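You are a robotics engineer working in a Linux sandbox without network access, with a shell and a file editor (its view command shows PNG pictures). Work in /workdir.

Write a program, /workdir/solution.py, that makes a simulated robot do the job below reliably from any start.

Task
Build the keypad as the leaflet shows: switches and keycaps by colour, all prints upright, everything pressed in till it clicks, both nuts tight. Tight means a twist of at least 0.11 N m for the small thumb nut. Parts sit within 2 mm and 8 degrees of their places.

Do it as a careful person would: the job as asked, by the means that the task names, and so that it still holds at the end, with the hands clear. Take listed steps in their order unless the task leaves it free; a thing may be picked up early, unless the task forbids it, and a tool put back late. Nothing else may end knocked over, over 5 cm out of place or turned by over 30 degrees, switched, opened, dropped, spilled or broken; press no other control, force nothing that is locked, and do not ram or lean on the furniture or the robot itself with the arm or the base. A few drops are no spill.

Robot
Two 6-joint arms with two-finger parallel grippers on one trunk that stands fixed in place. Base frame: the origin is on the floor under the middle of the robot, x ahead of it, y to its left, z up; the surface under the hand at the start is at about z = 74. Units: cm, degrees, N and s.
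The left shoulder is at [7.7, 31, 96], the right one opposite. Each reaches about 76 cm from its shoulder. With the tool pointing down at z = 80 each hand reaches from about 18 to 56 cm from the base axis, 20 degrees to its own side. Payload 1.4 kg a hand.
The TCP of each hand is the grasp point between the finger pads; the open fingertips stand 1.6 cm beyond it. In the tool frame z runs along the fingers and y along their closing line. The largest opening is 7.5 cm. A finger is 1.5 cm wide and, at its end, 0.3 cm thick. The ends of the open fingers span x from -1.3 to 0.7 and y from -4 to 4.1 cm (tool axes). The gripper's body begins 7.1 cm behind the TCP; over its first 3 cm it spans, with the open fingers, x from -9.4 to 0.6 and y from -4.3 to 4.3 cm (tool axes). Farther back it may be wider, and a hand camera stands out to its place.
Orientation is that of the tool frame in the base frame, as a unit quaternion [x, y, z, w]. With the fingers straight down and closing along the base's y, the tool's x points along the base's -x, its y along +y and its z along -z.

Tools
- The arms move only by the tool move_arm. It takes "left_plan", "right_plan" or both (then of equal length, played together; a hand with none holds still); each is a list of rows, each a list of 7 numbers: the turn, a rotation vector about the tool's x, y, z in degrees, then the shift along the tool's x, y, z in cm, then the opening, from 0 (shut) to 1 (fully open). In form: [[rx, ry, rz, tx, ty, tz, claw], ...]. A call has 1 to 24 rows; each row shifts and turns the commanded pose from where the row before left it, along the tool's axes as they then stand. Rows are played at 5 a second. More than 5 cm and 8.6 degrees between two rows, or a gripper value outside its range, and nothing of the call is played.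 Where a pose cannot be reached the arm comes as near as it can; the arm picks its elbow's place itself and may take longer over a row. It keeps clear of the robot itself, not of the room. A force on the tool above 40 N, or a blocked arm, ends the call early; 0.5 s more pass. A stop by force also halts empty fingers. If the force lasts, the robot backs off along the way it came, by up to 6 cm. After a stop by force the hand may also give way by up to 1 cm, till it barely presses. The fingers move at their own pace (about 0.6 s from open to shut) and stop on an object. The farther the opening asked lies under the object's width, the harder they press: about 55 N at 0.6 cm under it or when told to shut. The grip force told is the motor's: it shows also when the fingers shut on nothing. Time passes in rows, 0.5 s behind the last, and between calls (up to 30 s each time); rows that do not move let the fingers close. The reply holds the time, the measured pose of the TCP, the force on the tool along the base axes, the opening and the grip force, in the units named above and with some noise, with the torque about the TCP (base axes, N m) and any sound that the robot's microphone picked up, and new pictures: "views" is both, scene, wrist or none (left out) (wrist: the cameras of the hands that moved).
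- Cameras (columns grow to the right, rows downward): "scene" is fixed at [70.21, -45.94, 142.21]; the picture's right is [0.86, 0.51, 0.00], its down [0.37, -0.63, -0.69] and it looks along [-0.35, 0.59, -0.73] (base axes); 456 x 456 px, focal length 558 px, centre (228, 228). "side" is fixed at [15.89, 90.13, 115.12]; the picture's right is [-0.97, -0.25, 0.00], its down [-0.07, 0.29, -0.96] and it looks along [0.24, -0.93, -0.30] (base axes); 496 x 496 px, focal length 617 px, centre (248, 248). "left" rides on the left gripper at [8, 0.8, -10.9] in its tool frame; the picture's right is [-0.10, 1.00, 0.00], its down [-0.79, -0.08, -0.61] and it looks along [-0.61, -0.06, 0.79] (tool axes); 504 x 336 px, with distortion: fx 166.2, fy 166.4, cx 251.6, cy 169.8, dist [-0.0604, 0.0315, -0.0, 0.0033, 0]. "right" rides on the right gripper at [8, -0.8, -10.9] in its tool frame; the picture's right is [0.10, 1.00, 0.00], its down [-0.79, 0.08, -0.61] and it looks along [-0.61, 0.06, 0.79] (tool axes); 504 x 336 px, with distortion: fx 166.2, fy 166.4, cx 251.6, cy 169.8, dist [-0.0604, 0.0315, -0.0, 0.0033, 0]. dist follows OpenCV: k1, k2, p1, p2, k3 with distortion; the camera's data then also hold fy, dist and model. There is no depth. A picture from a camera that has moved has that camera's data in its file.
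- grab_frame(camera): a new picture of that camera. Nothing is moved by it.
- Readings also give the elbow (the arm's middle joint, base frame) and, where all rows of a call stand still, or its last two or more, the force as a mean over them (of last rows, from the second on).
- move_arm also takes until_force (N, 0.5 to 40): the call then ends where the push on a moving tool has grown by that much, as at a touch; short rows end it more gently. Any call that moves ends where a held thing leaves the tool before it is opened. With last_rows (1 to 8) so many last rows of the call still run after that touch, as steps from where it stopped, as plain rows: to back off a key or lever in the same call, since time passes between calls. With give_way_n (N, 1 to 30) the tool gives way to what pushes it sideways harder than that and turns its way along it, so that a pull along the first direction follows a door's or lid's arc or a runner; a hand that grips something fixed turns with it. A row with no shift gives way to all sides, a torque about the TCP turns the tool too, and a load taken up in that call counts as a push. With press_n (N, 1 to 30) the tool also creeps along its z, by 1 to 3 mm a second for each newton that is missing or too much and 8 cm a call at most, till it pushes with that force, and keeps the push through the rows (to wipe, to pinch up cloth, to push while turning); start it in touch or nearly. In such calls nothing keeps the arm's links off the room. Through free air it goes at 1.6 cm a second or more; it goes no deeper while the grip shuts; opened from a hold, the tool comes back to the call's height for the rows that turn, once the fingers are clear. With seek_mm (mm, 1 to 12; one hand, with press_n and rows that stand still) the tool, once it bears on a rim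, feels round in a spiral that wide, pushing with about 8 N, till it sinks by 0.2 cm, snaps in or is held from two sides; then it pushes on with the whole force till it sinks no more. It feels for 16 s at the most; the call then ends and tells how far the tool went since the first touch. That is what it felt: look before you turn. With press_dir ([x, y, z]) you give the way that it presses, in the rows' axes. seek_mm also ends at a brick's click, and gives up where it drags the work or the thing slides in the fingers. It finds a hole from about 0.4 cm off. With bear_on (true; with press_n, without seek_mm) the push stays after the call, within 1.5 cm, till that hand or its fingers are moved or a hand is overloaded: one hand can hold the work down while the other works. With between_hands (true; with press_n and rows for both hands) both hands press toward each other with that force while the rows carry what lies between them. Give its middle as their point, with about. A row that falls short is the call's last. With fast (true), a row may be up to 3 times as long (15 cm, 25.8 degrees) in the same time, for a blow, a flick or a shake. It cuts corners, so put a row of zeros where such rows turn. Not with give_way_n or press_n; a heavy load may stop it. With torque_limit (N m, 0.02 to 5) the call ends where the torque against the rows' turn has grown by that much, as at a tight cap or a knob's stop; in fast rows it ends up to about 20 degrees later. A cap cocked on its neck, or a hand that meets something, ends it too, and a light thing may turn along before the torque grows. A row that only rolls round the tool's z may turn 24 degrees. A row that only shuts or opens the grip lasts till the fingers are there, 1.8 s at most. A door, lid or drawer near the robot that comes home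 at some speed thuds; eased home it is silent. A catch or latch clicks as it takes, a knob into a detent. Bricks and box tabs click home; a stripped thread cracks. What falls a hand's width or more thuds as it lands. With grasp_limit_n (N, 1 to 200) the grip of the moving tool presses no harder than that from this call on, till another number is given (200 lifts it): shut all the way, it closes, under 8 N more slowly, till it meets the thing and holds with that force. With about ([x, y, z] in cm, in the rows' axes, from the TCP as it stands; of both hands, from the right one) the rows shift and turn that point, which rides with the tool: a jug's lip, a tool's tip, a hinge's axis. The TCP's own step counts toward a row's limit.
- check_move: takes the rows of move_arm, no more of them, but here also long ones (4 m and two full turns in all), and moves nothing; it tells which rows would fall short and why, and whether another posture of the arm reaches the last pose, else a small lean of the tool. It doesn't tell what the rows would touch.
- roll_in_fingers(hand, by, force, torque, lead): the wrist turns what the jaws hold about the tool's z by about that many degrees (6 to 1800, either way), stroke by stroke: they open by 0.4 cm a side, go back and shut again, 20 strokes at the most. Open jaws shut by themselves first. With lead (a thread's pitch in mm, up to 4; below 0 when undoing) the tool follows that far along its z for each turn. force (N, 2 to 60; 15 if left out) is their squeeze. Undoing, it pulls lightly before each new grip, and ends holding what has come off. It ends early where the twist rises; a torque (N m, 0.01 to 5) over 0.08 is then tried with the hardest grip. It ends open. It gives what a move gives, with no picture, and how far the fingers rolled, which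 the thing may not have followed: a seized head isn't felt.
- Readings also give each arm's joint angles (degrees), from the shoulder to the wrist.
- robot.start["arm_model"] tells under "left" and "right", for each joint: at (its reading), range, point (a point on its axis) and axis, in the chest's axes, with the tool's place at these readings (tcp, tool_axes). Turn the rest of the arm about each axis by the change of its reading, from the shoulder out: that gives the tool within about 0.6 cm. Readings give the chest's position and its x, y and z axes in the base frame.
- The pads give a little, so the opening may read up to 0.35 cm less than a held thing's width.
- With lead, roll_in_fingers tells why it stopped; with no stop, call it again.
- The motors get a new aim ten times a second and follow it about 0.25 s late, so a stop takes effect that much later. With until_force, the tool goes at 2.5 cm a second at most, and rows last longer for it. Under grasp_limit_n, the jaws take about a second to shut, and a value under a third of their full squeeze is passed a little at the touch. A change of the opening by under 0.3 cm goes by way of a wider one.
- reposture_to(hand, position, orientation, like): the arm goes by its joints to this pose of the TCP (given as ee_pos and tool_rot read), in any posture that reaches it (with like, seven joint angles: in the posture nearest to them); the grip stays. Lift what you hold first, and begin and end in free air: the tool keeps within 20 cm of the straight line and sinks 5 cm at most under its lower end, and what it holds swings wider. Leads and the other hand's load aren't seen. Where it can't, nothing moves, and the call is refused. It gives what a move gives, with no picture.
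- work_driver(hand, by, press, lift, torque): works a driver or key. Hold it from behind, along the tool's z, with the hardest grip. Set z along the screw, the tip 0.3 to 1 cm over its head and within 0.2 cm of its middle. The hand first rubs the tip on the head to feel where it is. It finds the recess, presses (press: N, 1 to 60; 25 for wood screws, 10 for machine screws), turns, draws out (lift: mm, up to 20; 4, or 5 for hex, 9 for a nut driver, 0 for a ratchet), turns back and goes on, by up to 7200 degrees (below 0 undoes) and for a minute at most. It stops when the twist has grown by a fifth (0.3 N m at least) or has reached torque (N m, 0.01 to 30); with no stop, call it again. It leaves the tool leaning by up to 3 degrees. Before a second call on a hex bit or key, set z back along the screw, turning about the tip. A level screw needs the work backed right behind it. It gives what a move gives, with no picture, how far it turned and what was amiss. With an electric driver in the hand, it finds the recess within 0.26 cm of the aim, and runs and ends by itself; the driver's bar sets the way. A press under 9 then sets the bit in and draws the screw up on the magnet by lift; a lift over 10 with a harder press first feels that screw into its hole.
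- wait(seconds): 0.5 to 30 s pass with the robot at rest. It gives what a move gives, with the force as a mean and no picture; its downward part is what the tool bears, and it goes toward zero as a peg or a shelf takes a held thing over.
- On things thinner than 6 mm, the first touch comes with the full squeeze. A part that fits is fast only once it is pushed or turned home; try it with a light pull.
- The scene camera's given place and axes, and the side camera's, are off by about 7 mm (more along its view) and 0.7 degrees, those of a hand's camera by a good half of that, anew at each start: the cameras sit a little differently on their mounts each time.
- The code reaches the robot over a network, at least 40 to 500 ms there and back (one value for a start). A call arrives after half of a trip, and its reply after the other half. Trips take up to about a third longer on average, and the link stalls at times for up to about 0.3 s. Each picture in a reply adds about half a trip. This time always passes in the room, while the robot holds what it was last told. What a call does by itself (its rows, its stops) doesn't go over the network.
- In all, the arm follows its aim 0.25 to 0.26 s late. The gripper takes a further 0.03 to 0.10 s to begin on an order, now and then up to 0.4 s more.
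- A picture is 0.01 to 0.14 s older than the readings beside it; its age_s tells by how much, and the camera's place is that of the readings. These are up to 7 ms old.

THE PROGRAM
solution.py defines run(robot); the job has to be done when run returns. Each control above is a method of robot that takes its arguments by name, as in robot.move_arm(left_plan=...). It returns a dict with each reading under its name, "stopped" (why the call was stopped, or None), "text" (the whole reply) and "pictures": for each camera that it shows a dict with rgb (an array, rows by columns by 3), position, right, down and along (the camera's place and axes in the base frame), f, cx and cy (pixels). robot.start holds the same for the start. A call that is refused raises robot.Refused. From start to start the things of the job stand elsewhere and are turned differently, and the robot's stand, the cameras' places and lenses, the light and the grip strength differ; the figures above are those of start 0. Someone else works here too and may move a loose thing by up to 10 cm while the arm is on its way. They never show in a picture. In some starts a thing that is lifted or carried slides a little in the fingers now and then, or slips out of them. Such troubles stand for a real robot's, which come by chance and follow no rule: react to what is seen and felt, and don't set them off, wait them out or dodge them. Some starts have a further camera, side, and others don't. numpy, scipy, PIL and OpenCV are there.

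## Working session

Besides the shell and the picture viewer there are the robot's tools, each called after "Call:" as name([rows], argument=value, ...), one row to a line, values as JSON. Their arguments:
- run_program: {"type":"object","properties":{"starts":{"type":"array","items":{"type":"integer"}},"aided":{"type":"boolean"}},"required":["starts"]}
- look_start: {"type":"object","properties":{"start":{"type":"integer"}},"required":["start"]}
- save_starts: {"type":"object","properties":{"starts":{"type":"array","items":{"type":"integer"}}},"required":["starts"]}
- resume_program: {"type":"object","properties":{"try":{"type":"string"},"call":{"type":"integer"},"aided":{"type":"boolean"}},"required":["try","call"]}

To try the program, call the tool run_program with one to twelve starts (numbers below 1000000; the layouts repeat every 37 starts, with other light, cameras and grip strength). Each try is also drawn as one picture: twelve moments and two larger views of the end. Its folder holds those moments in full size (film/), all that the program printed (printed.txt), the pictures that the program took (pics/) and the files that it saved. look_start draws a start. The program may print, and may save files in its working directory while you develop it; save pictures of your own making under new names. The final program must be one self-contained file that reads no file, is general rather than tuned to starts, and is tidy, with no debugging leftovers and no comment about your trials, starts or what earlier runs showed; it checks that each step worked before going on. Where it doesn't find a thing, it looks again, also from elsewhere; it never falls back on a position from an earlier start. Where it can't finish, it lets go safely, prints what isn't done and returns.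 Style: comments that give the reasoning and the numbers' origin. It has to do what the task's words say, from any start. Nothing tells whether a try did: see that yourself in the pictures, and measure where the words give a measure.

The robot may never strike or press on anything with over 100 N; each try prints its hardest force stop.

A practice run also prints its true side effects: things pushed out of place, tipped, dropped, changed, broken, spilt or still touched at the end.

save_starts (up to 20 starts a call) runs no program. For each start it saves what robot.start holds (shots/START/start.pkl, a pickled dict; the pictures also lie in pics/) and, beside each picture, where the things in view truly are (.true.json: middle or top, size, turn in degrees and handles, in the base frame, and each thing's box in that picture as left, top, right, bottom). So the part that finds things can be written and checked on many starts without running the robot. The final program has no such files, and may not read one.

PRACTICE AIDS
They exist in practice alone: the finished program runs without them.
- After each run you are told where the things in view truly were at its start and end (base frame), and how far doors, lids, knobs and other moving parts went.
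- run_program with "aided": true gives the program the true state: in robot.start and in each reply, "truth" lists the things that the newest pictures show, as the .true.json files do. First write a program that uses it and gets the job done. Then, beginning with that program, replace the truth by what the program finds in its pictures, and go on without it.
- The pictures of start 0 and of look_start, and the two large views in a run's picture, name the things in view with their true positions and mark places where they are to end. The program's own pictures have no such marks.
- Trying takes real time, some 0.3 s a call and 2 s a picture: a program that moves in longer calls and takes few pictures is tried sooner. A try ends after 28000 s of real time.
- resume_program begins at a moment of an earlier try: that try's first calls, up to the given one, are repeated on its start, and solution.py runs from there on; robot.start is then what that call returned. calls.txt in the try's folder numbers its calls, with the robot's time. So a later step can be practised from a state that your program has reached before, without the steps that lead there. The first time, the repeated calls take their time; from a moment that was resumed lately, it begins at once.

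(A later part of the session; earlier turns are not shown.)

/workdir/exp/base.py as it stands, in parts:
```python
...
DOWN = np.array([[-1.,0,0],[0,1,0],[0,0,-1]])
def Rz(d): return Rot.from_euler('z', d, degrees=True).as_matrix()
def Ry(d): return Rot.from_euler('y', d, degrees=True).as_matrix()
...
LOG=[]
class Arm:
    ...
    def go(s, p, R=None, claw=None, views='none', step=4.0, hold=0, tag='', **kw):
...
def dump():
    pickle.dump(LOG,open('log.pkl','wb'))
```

View /workdir/v/a.png

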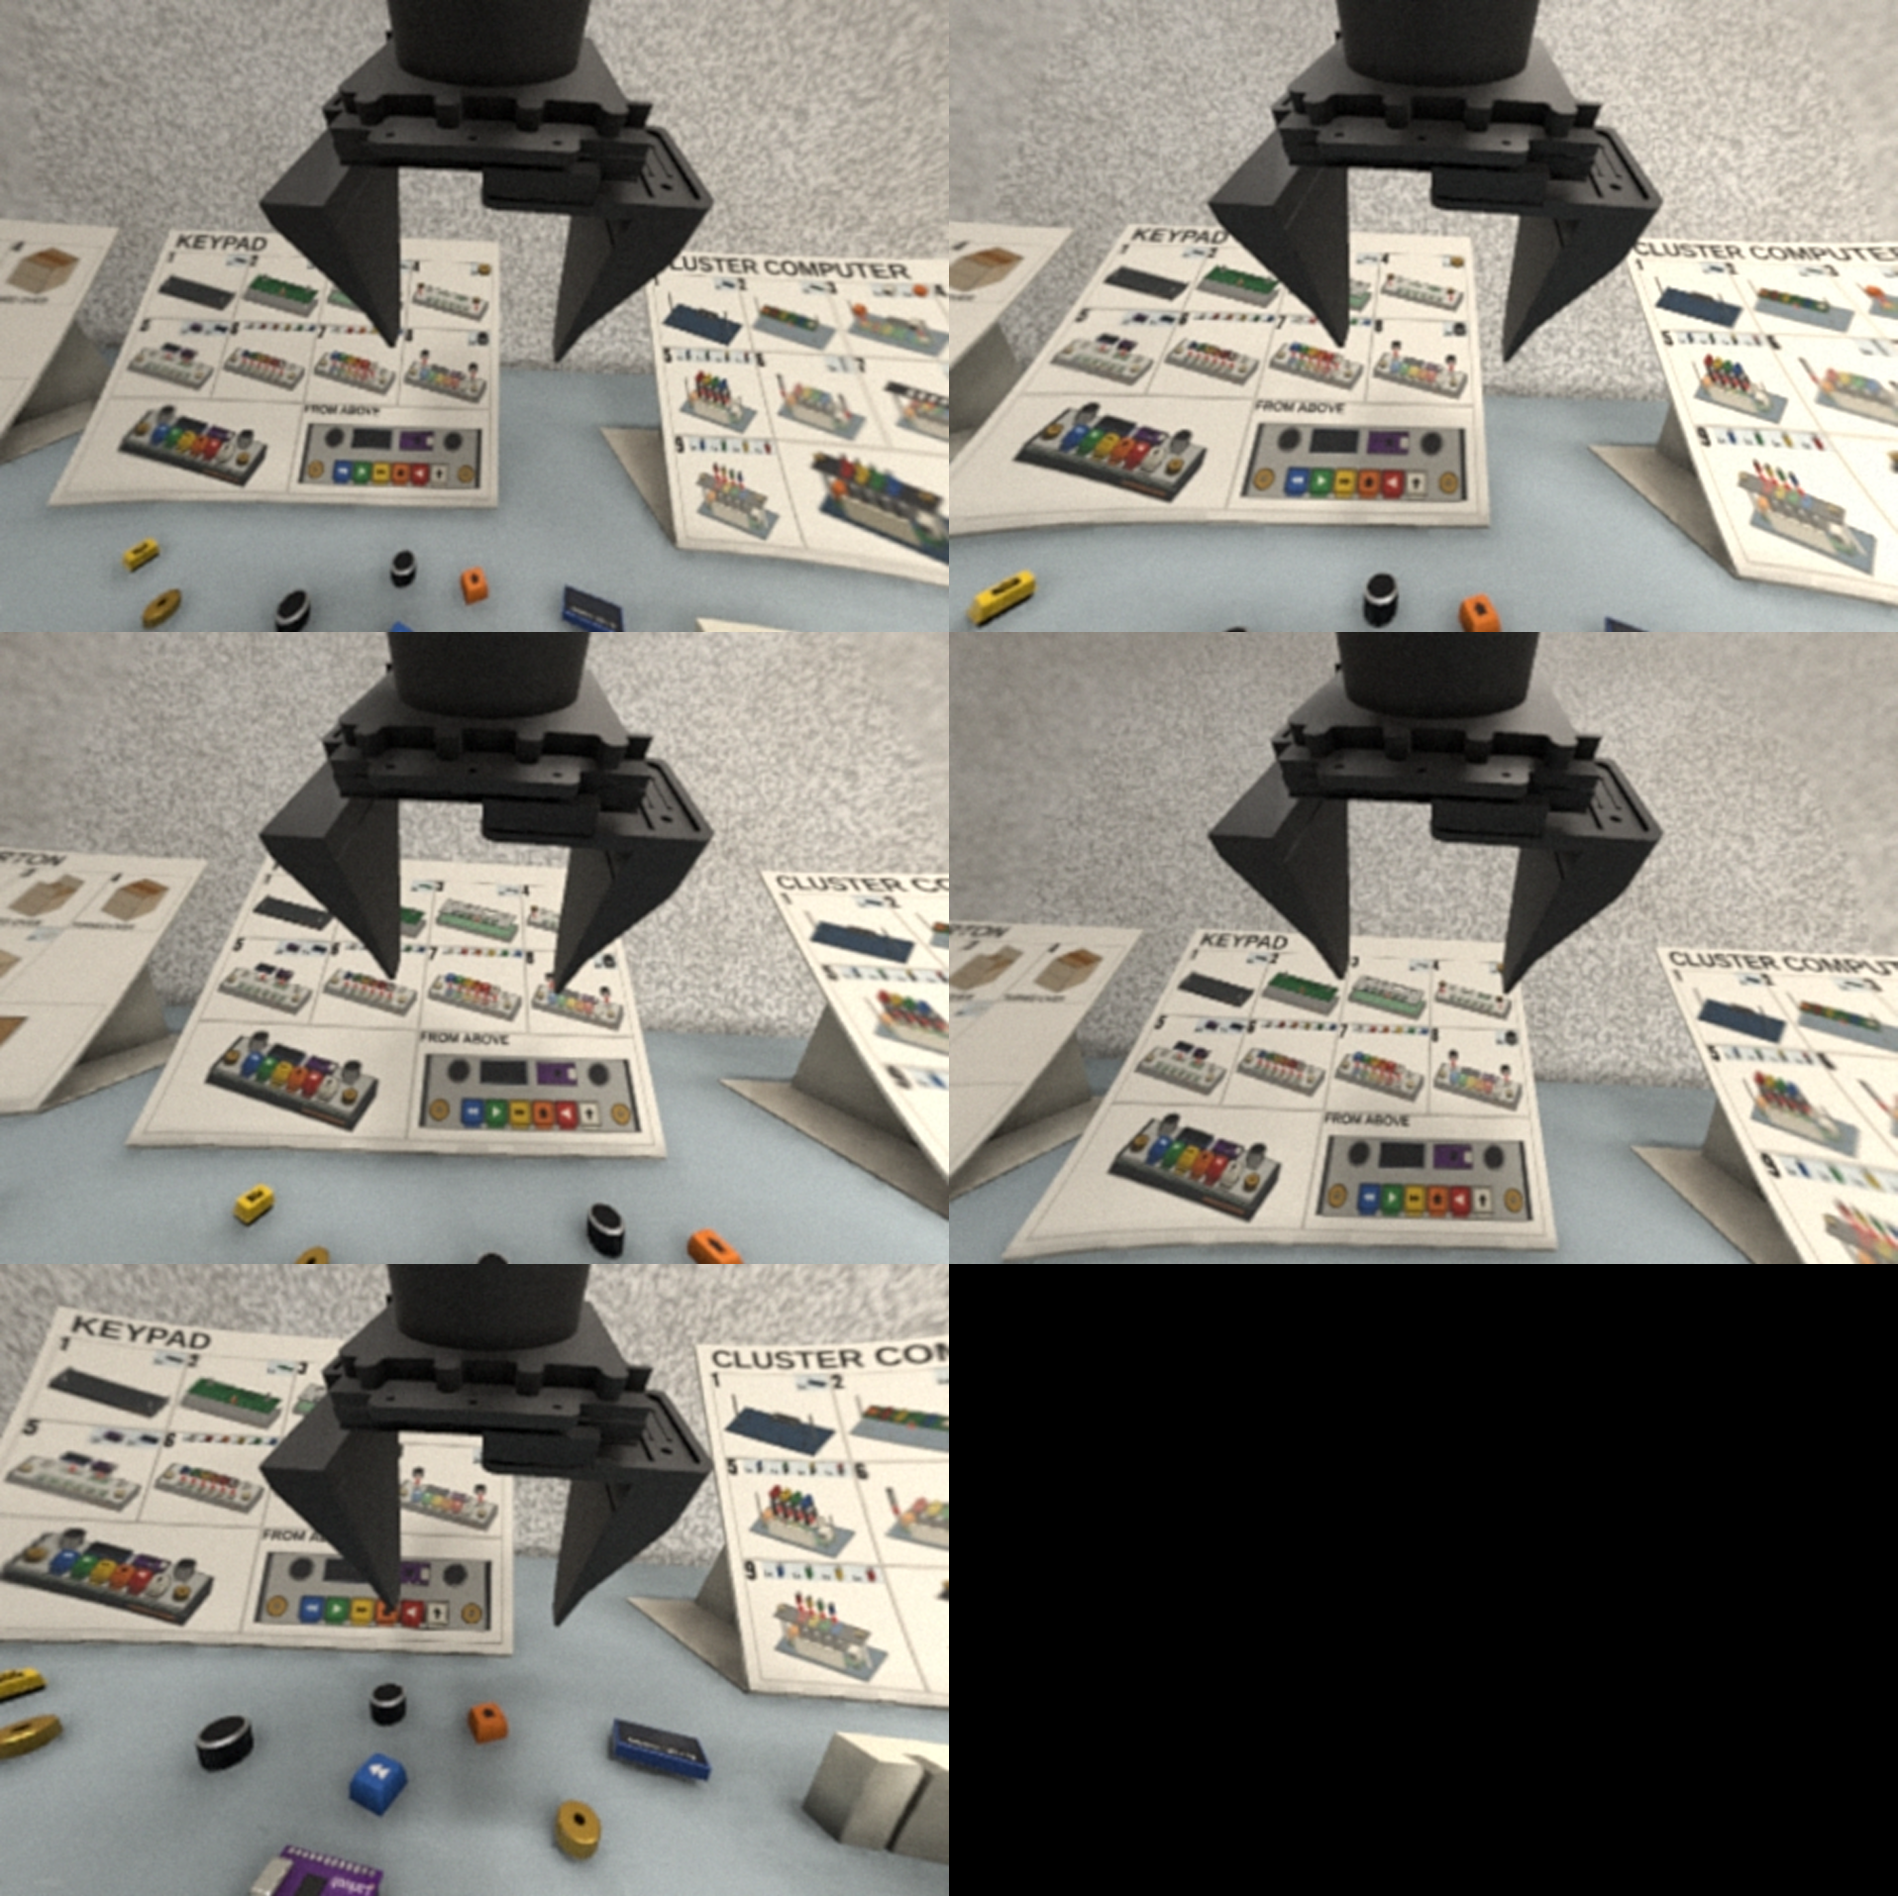

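View /workdir/v/b.png

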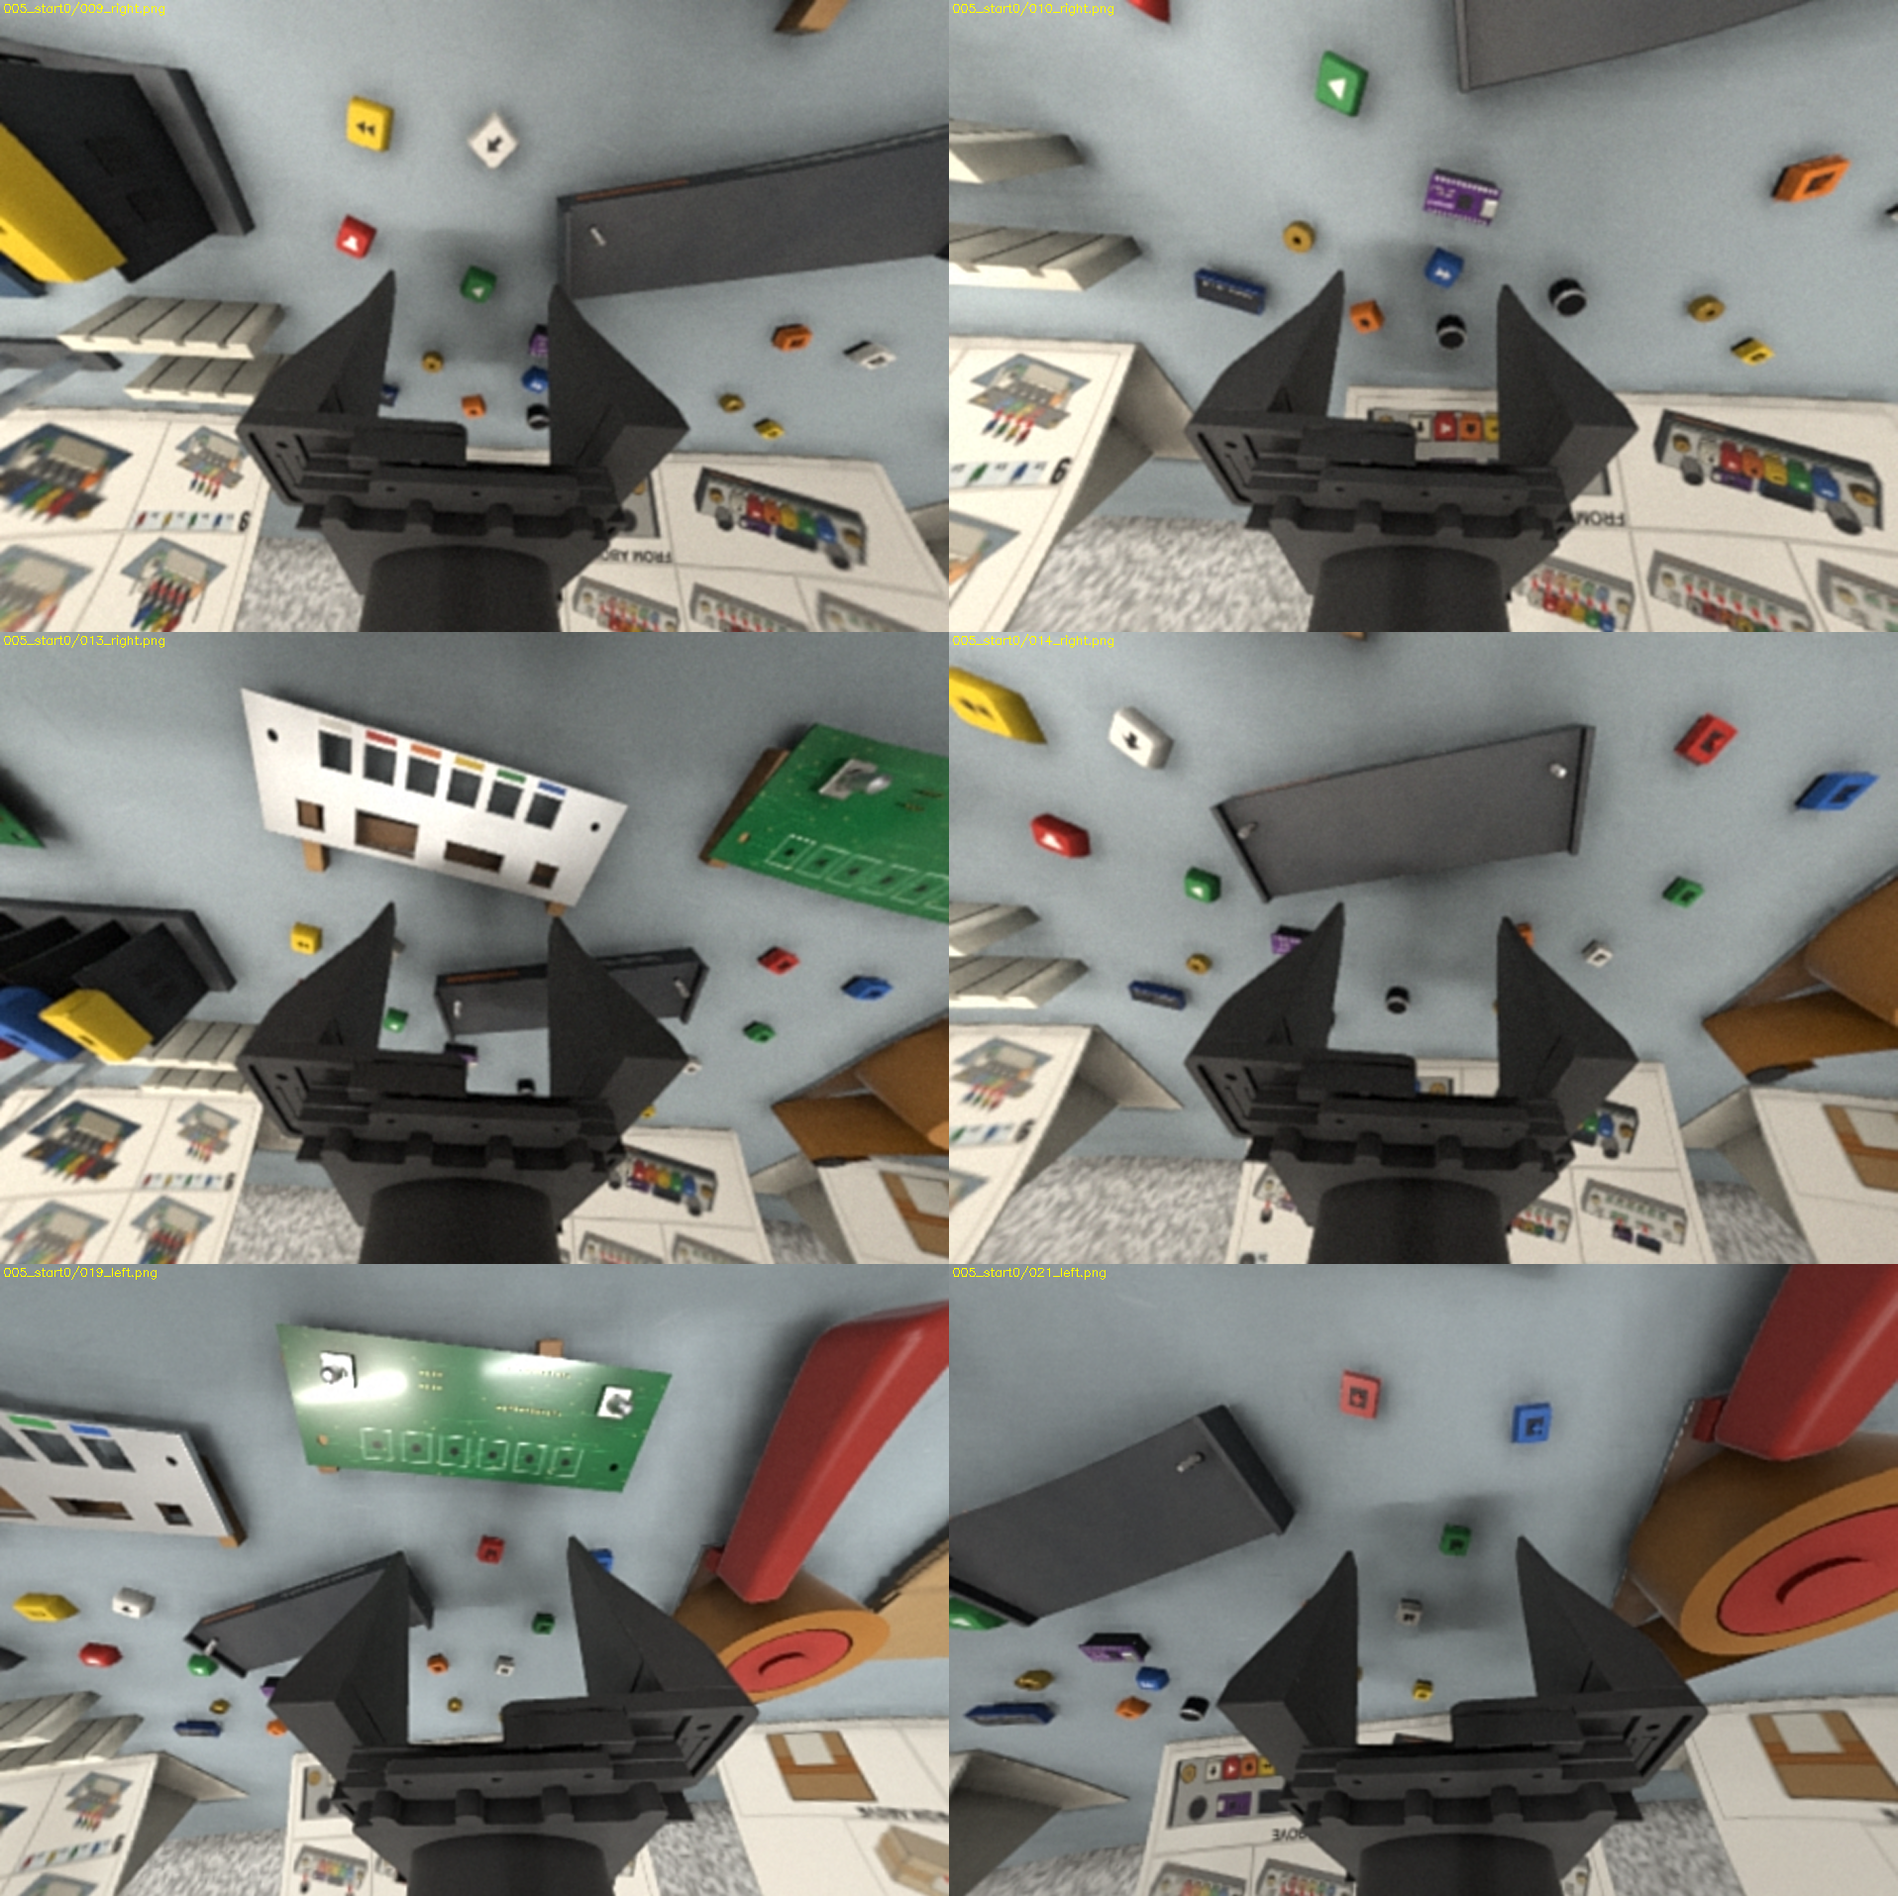

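```bash
cd /workdir; cat > tools/c1.py <<'E'
import pickle,numpy as np,cv2,sys
from scipy.spatial.transform import Rotation as Rot
from scipy.optimize import least_squares
np.set_printoptions(precision=2, suppress=True, linewidth=160)
L=pickle.load(open(sys.argv[1],'rb'))
def proj(P,pic,R,p,dist=True):
    c=(P-p)@R; x=c[:,0]/c[:,2]; y=c[:,1]/c[:,2]
    if dist and 'dist' in pic:
        k1,k2,p1,p2,k3=pic['dist']; r=x*x+y*y; g=1+k1*r+k2*r*r
        x,y=x*g+2*p1*x*y+p2*(r+2*x*x),y*g+p1*(r+2*y*y)+2*p2*x*y
    return np.c_[pic['f']*x+pic['cx'],pic.get('fy',pic['f'])*y+pic['cy']]
print(L[1]['rep']['truth'][:2])
for e in L:
    rep=e['rep']
    for cam,pic in rep['pictures'].items():
        if cam!=e.get('arm'): continue
        R=np.c_[pic['right'],pic['down'],pic['along']]; p=pic['position']
        T=Rot.from_quat(rep[cam+'_tool_rot']).as_matrix(); t=np.array(rep[cam+'_ee_pos'])
        print(cam,(p-t)@T,Rot.from_matrix(T.T@R).as_rotvec(degrees=True),pic['age_s'])
E
python3 tools/c1.py runs/005_start0/log.pkl
```

```text
[{'name': 'keypad base', 'centre': [35.6, 3.5, 75.7], 'size': [17.8, 5.6, 3.3], 'yaw': -77.0, 'tilt': 0, 'foot_top_z': [74.0, 77.3]}, {'name': 'keypad circuit board', 'centre': [23.5, 17.3, 76.2], 'size': [16.8, 5.6, 2.1], 'yaw': 78.0, 'tilt': 0, 'foot_top_z': [75.2, 77.3]}]
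right [  7.99  -0.7  -10.88] [-30.48 -27.76  81.04] 0.036
right [  8.06  -0.74 -10.87] [-30.67 -27.69  81.08] 0.046
right [  8.05  -0.71 -10.86] [-30.58 -27.65  81.12] 0.054
right [  8.07  -0.67 -10.88] [-30.53 -27.72  81.03] 0.03
right [  8.09  -0.74 -10.91] [-30.57 -27.66  81.05] 0.048
right [  8.03  -0.73 -10.84] [-30.6  -27.76  81.  ] 0.035
right [  7.96  -0.69 -10.85] [-30.46 -27.73  81.  ] 0.032
right [  8.    -0.68 -10.82] [-30.57 -27.82  81.01] 0.051
right [  7.98  -0.73 -10.83] [-30.56 -27.72  80.99] 0.027
right [  7.98  -0.72 -10.82] [-30.61 -27.7   81.  ] 0.026
right [  7.99  -0.69 -10.87] [-30.51 -27.82  80.99] 0.037
right [  7.98  -0.7  -10.85] [-30.43 -27.75  81.04] 0.024
left [  7.93   0.7  -10.86] [-28.45 -31.3   91.74] 0.028
left [  7.96   0.72 -10.85] [-28.45 -31.45  91.65] 0.024
left [  7.95   0.68 -10.83] [-28.53 -31.39  91.72] 0.04
left [  7.97   0.69 -10.81] [-28.48 -31.49  91.68] 0.026
left [  7.9    0.71 -10.84] [-28.39 -31.4   91.62] 0.027
left [  7.95   0.72 -10.85] [-28.49 -31.38  91.69] 0.028
```

```bash
cd /workdir; cat > exp/kin.py <<'E'
class Kin:
    def __init__(s, m, chest):
        k=[0,1,3,4,5,6]; s.k=k
        s.q0=np.array(m['at'])[k]; s.rng=np.array(m['range'])[k]; s.pt=np.array(m['point'])[k]+chest
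        s.ax=np.array(m['axis'])[k]; s.ax/=np.linalg.norm(s.ax,axis=1)[:,None]
        s.tcp=np.array(m['tcp'])+chest; s.R=Rot.from_matrix(np.array(m['tool_axes']).T).as_matrix()
    def fk(s,q):
        R=np.eye(3); t=np.zeros(3); A=[]; P=[]
        for i in range(6):
            A.append(R@s.ax[i]); P.append(R@s.pt[i]+t)
            Q=cv2.Rodrigues(s.ax[i]*np.radians(q[i]-s.q0[i]))[0]
            t=t+R@(s.pt[i]-Q@s.pt[i]); R=R@Q
        p=R@s.tcp+t; A=np.array(A); P=np.array(P)
        J=np.r_[np.cross(A,p-P).T,A.T]
        return p,R@s.R,J
    def ik(s,p,R,q=None):
        q=s.q0.copy() if q is None else np.array(q,float)
        for it in range(60):
            a,B,J=s.fk(q); e=np.r_[p-a,cv2.Rodrigues(R@B.T)[0].ravel()*20]; J=J*np.r_[1,1,1,20,20,20][:,None]
            if np.linalg.norm(e)<0.005: break
            d=np.degrees(np.linalg.solve(J.T@J+1.0*np.eye(6),J.T@e)); d*=min(1,25/np.abs(d).max())
            q=np.clip(q+d,s.rng[:,0],s.rng[:,1])
        return q,np.linalg.norm(e)
E
cat > tools/c2.py <<'E'
exec(open('exp/base.py').read()); exec(open('exp/kin.py').read())
import sys
L=pickle.load(open(sys.argv[1],'rb'))
st=L[0]['rep']
K={n:Kin(st['arm_model'][n],np.array(st['chest position'])) for n in('left','right')}
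for e in L[1:]:
    n=e['arm']; rep=e['rep']; q=np.array(rep[n+'_joint angles'])[K[n].k]
    p,R,J=K[n].fk(q)
    qc,r=K[n].ik(e['cp'],e['cR'],q)
    print(n,p-rep[n+'_ee_pos'],Rot.from_matrix(R@Rot.from_quat(rep[n+'_tool_rot']).as_matrix().T).as_rotvec(degrees=True),'q-qc',q-qc,'%.2f'%r)
E
python3 tools/c2.py runs/005_start0/log.pkl
```

```text
right [-0.02  0.07  0.05] [ 0.    0.   -0.02] q-qc [-0.15 -0.33  0.18 -0.05 -0.3  -0.24] 0.00
right [-0.01  0.01  0.06] [ 0.14 -0.06  0.01] q-qc [-0.36 -0.93  0.66  0.39 -0.73 -0.18] 0.00
right [-0.01  0.06  0.01] [0.09 0.05 0.06] q-qc [-0.63 -0.91 -0.4   0.87 -0.82  0.09] 0.00
right [-0.04  0.07  0.01] [-0.01  0.03 -0.02] q-qc [-0.24 -0.79  0.49 -0.04 -0.67 -0.19] 0.00
right [-0.    0.01  0.02] [ 0.08 -0.01 -0.05] q-qc [ 0.07  0.61  0.11 -0.51 -0.68  0.41] 0.00
right [0.01 0.03 0.03] [-0.03 -0.06  0.05] q-qc [ 0.05 -0.4   0.23  0.01  0.48  0.31] 0.00
right [0.02 0.03 0.  ] [-0.07  0.03  0.01] q-qc [-0.18  0.6   0.39 -0.79  0.5  -0.07] 0.00
right [ 0.    0.03 -0.01] [ 0.01 -0.06 -0.08] q-qc [ 0.44 -0.32 -0.7   0.51  0.4   0.75] 0.00
right [ 0.01  0.03 -0.02] [-0.02 -0.02  0.02] q-qc [ 0.58 -0.93  0.93 -0.39  0.5   0.78] 0.00
right [ 0.03 -0.   -0.04] [ 0.09 -0.02  0.03] q-qc [ 2.34  1.02 -2.86  1.71  0.6   2.6 ] 0.49
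right [-0.02  0.04 -0.  ] [-0.05  0.02 -0.04] q-qc [ 3.39  2.59 -2.07  0.18 -0.    3.2 ] 0.00
right [ 0.02  0.02 -0.03] [-0.07  0.02  0.01] q-qc [ 2.55  0.03 -0.77  0.25  0.1   2.66] 0.00
right [-0.03  0.02 -0.03] [0.07 0.   0.01] q-qc [ 3.32  0.3   0.59 -0.89  0.2   3.43] 0.00
right [-0.01  0.02  0.01] [-0.01 -0.05  0.12] q-qc [ 4.14 -1.6   2.1  -0.5   0.7   4.25] 0.00
left [ 0.01 -0.    0.03] [0.07 0.01 0.02] q-qc [-0.33 -0.43  0.34  0.09 -0.4  -0.42] 0.00
left [-0.05  0.03  0.01] [-0.03  0.02  0.02] q-qc [-0.04 -0.72  0.7  -0.58 -0.5  -0.13] 0.00
left [0.01 0.01 0.04] [ 0.13 -0.09 -0.01] q-qc [ 0.32 -1.18  1.68 -1.   -0.2   0.42] 0.00
left [-0.02  0.04 -0.03] [ 0.01 -0.03  0.02] q-qc [-0.03 -0.86  1.22 -0.86 -0.3  -0.12] 0.00
left [-0.01  0.02  0.05] [-0.07  0.06  0.15] q-qc [-0.03  0.5  -0.28 -0.32 -0.4  -0.23] 0.00
left [-0.02  0.02  0.04] [ 0.03 -0.02 -0.05] q-qc [ 0.06  0.49 -0.28 -0.12 -0.   -0.33] 0.00
```

```bash
cd /workdir; cat > exp/e2.py <<'E'
def run(robot):
    t0=time.time(); print('wall',t0)
    st=robot.start
    A={n:Arm(robot,n) for n in('left','right')}
    K={n:Kin(st['arm_model'][n],np.array(st['chest position'])) for n in A}
    LOG.append(dict(tag='start',rep=st))
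    T={t['name']:t for t in st['truth']}
    b=np.array(T['keypad base']['centre'])
    rng=np.random.default_rng(int(b[0]*10))
    A['left'].go([24,46,98],DOWN); A['right'].go([24,-46,98],DOWN)
    for n,sg in(('right',-1),('left',1)):
        a=A[n]; a.go([32,sg*15,92],DOWN); k=0
        while k<22:
            p=np.array([rng.uniform(22,55),b[1]+sg*rng.uniform(-10,20),rng.uniform(80.5,84) if k%3 else rng.uniform(84,92)])
            az=np.degrees(np.arctan2(p[1]-sg*30,p[0]-6))
            R=Rz(az)@Ry(-(rng.uniform(0,25) if k%4==3 else 0))@Rz(rng.uniform(-100,100))@DOWN
            q,r=K[n].ik(p,R,a.q[K[n].k])
            if r>0.02 or q[2]<35 or abs(q[5])>110 or abs(p[1]-b[1])>17 or p[0]>b[0]+14: continue
            a.go(p,R,views='wrist',tag='cal'); k+=1
        a.go([33,sg*8,86],DOWN)
        if n=='right':
            p=a.cp.copy()
            for d in ([0.1,0,0],[0,0.1,0],[0,0,-0.1],[-0.1,0,0]):
                for i in range(6):
                    p=p+d; a.go(p,tag='step')
        a.go([30,sg*20,94],DOWN); a.go([24,sg*46,98],DOWN)
    print('wall',time.time(),time.time()-t0)
    dump()
E
cat exp/base.py exp/kin.py exp/e2.py > solution.py
```

```text
(no output)
```

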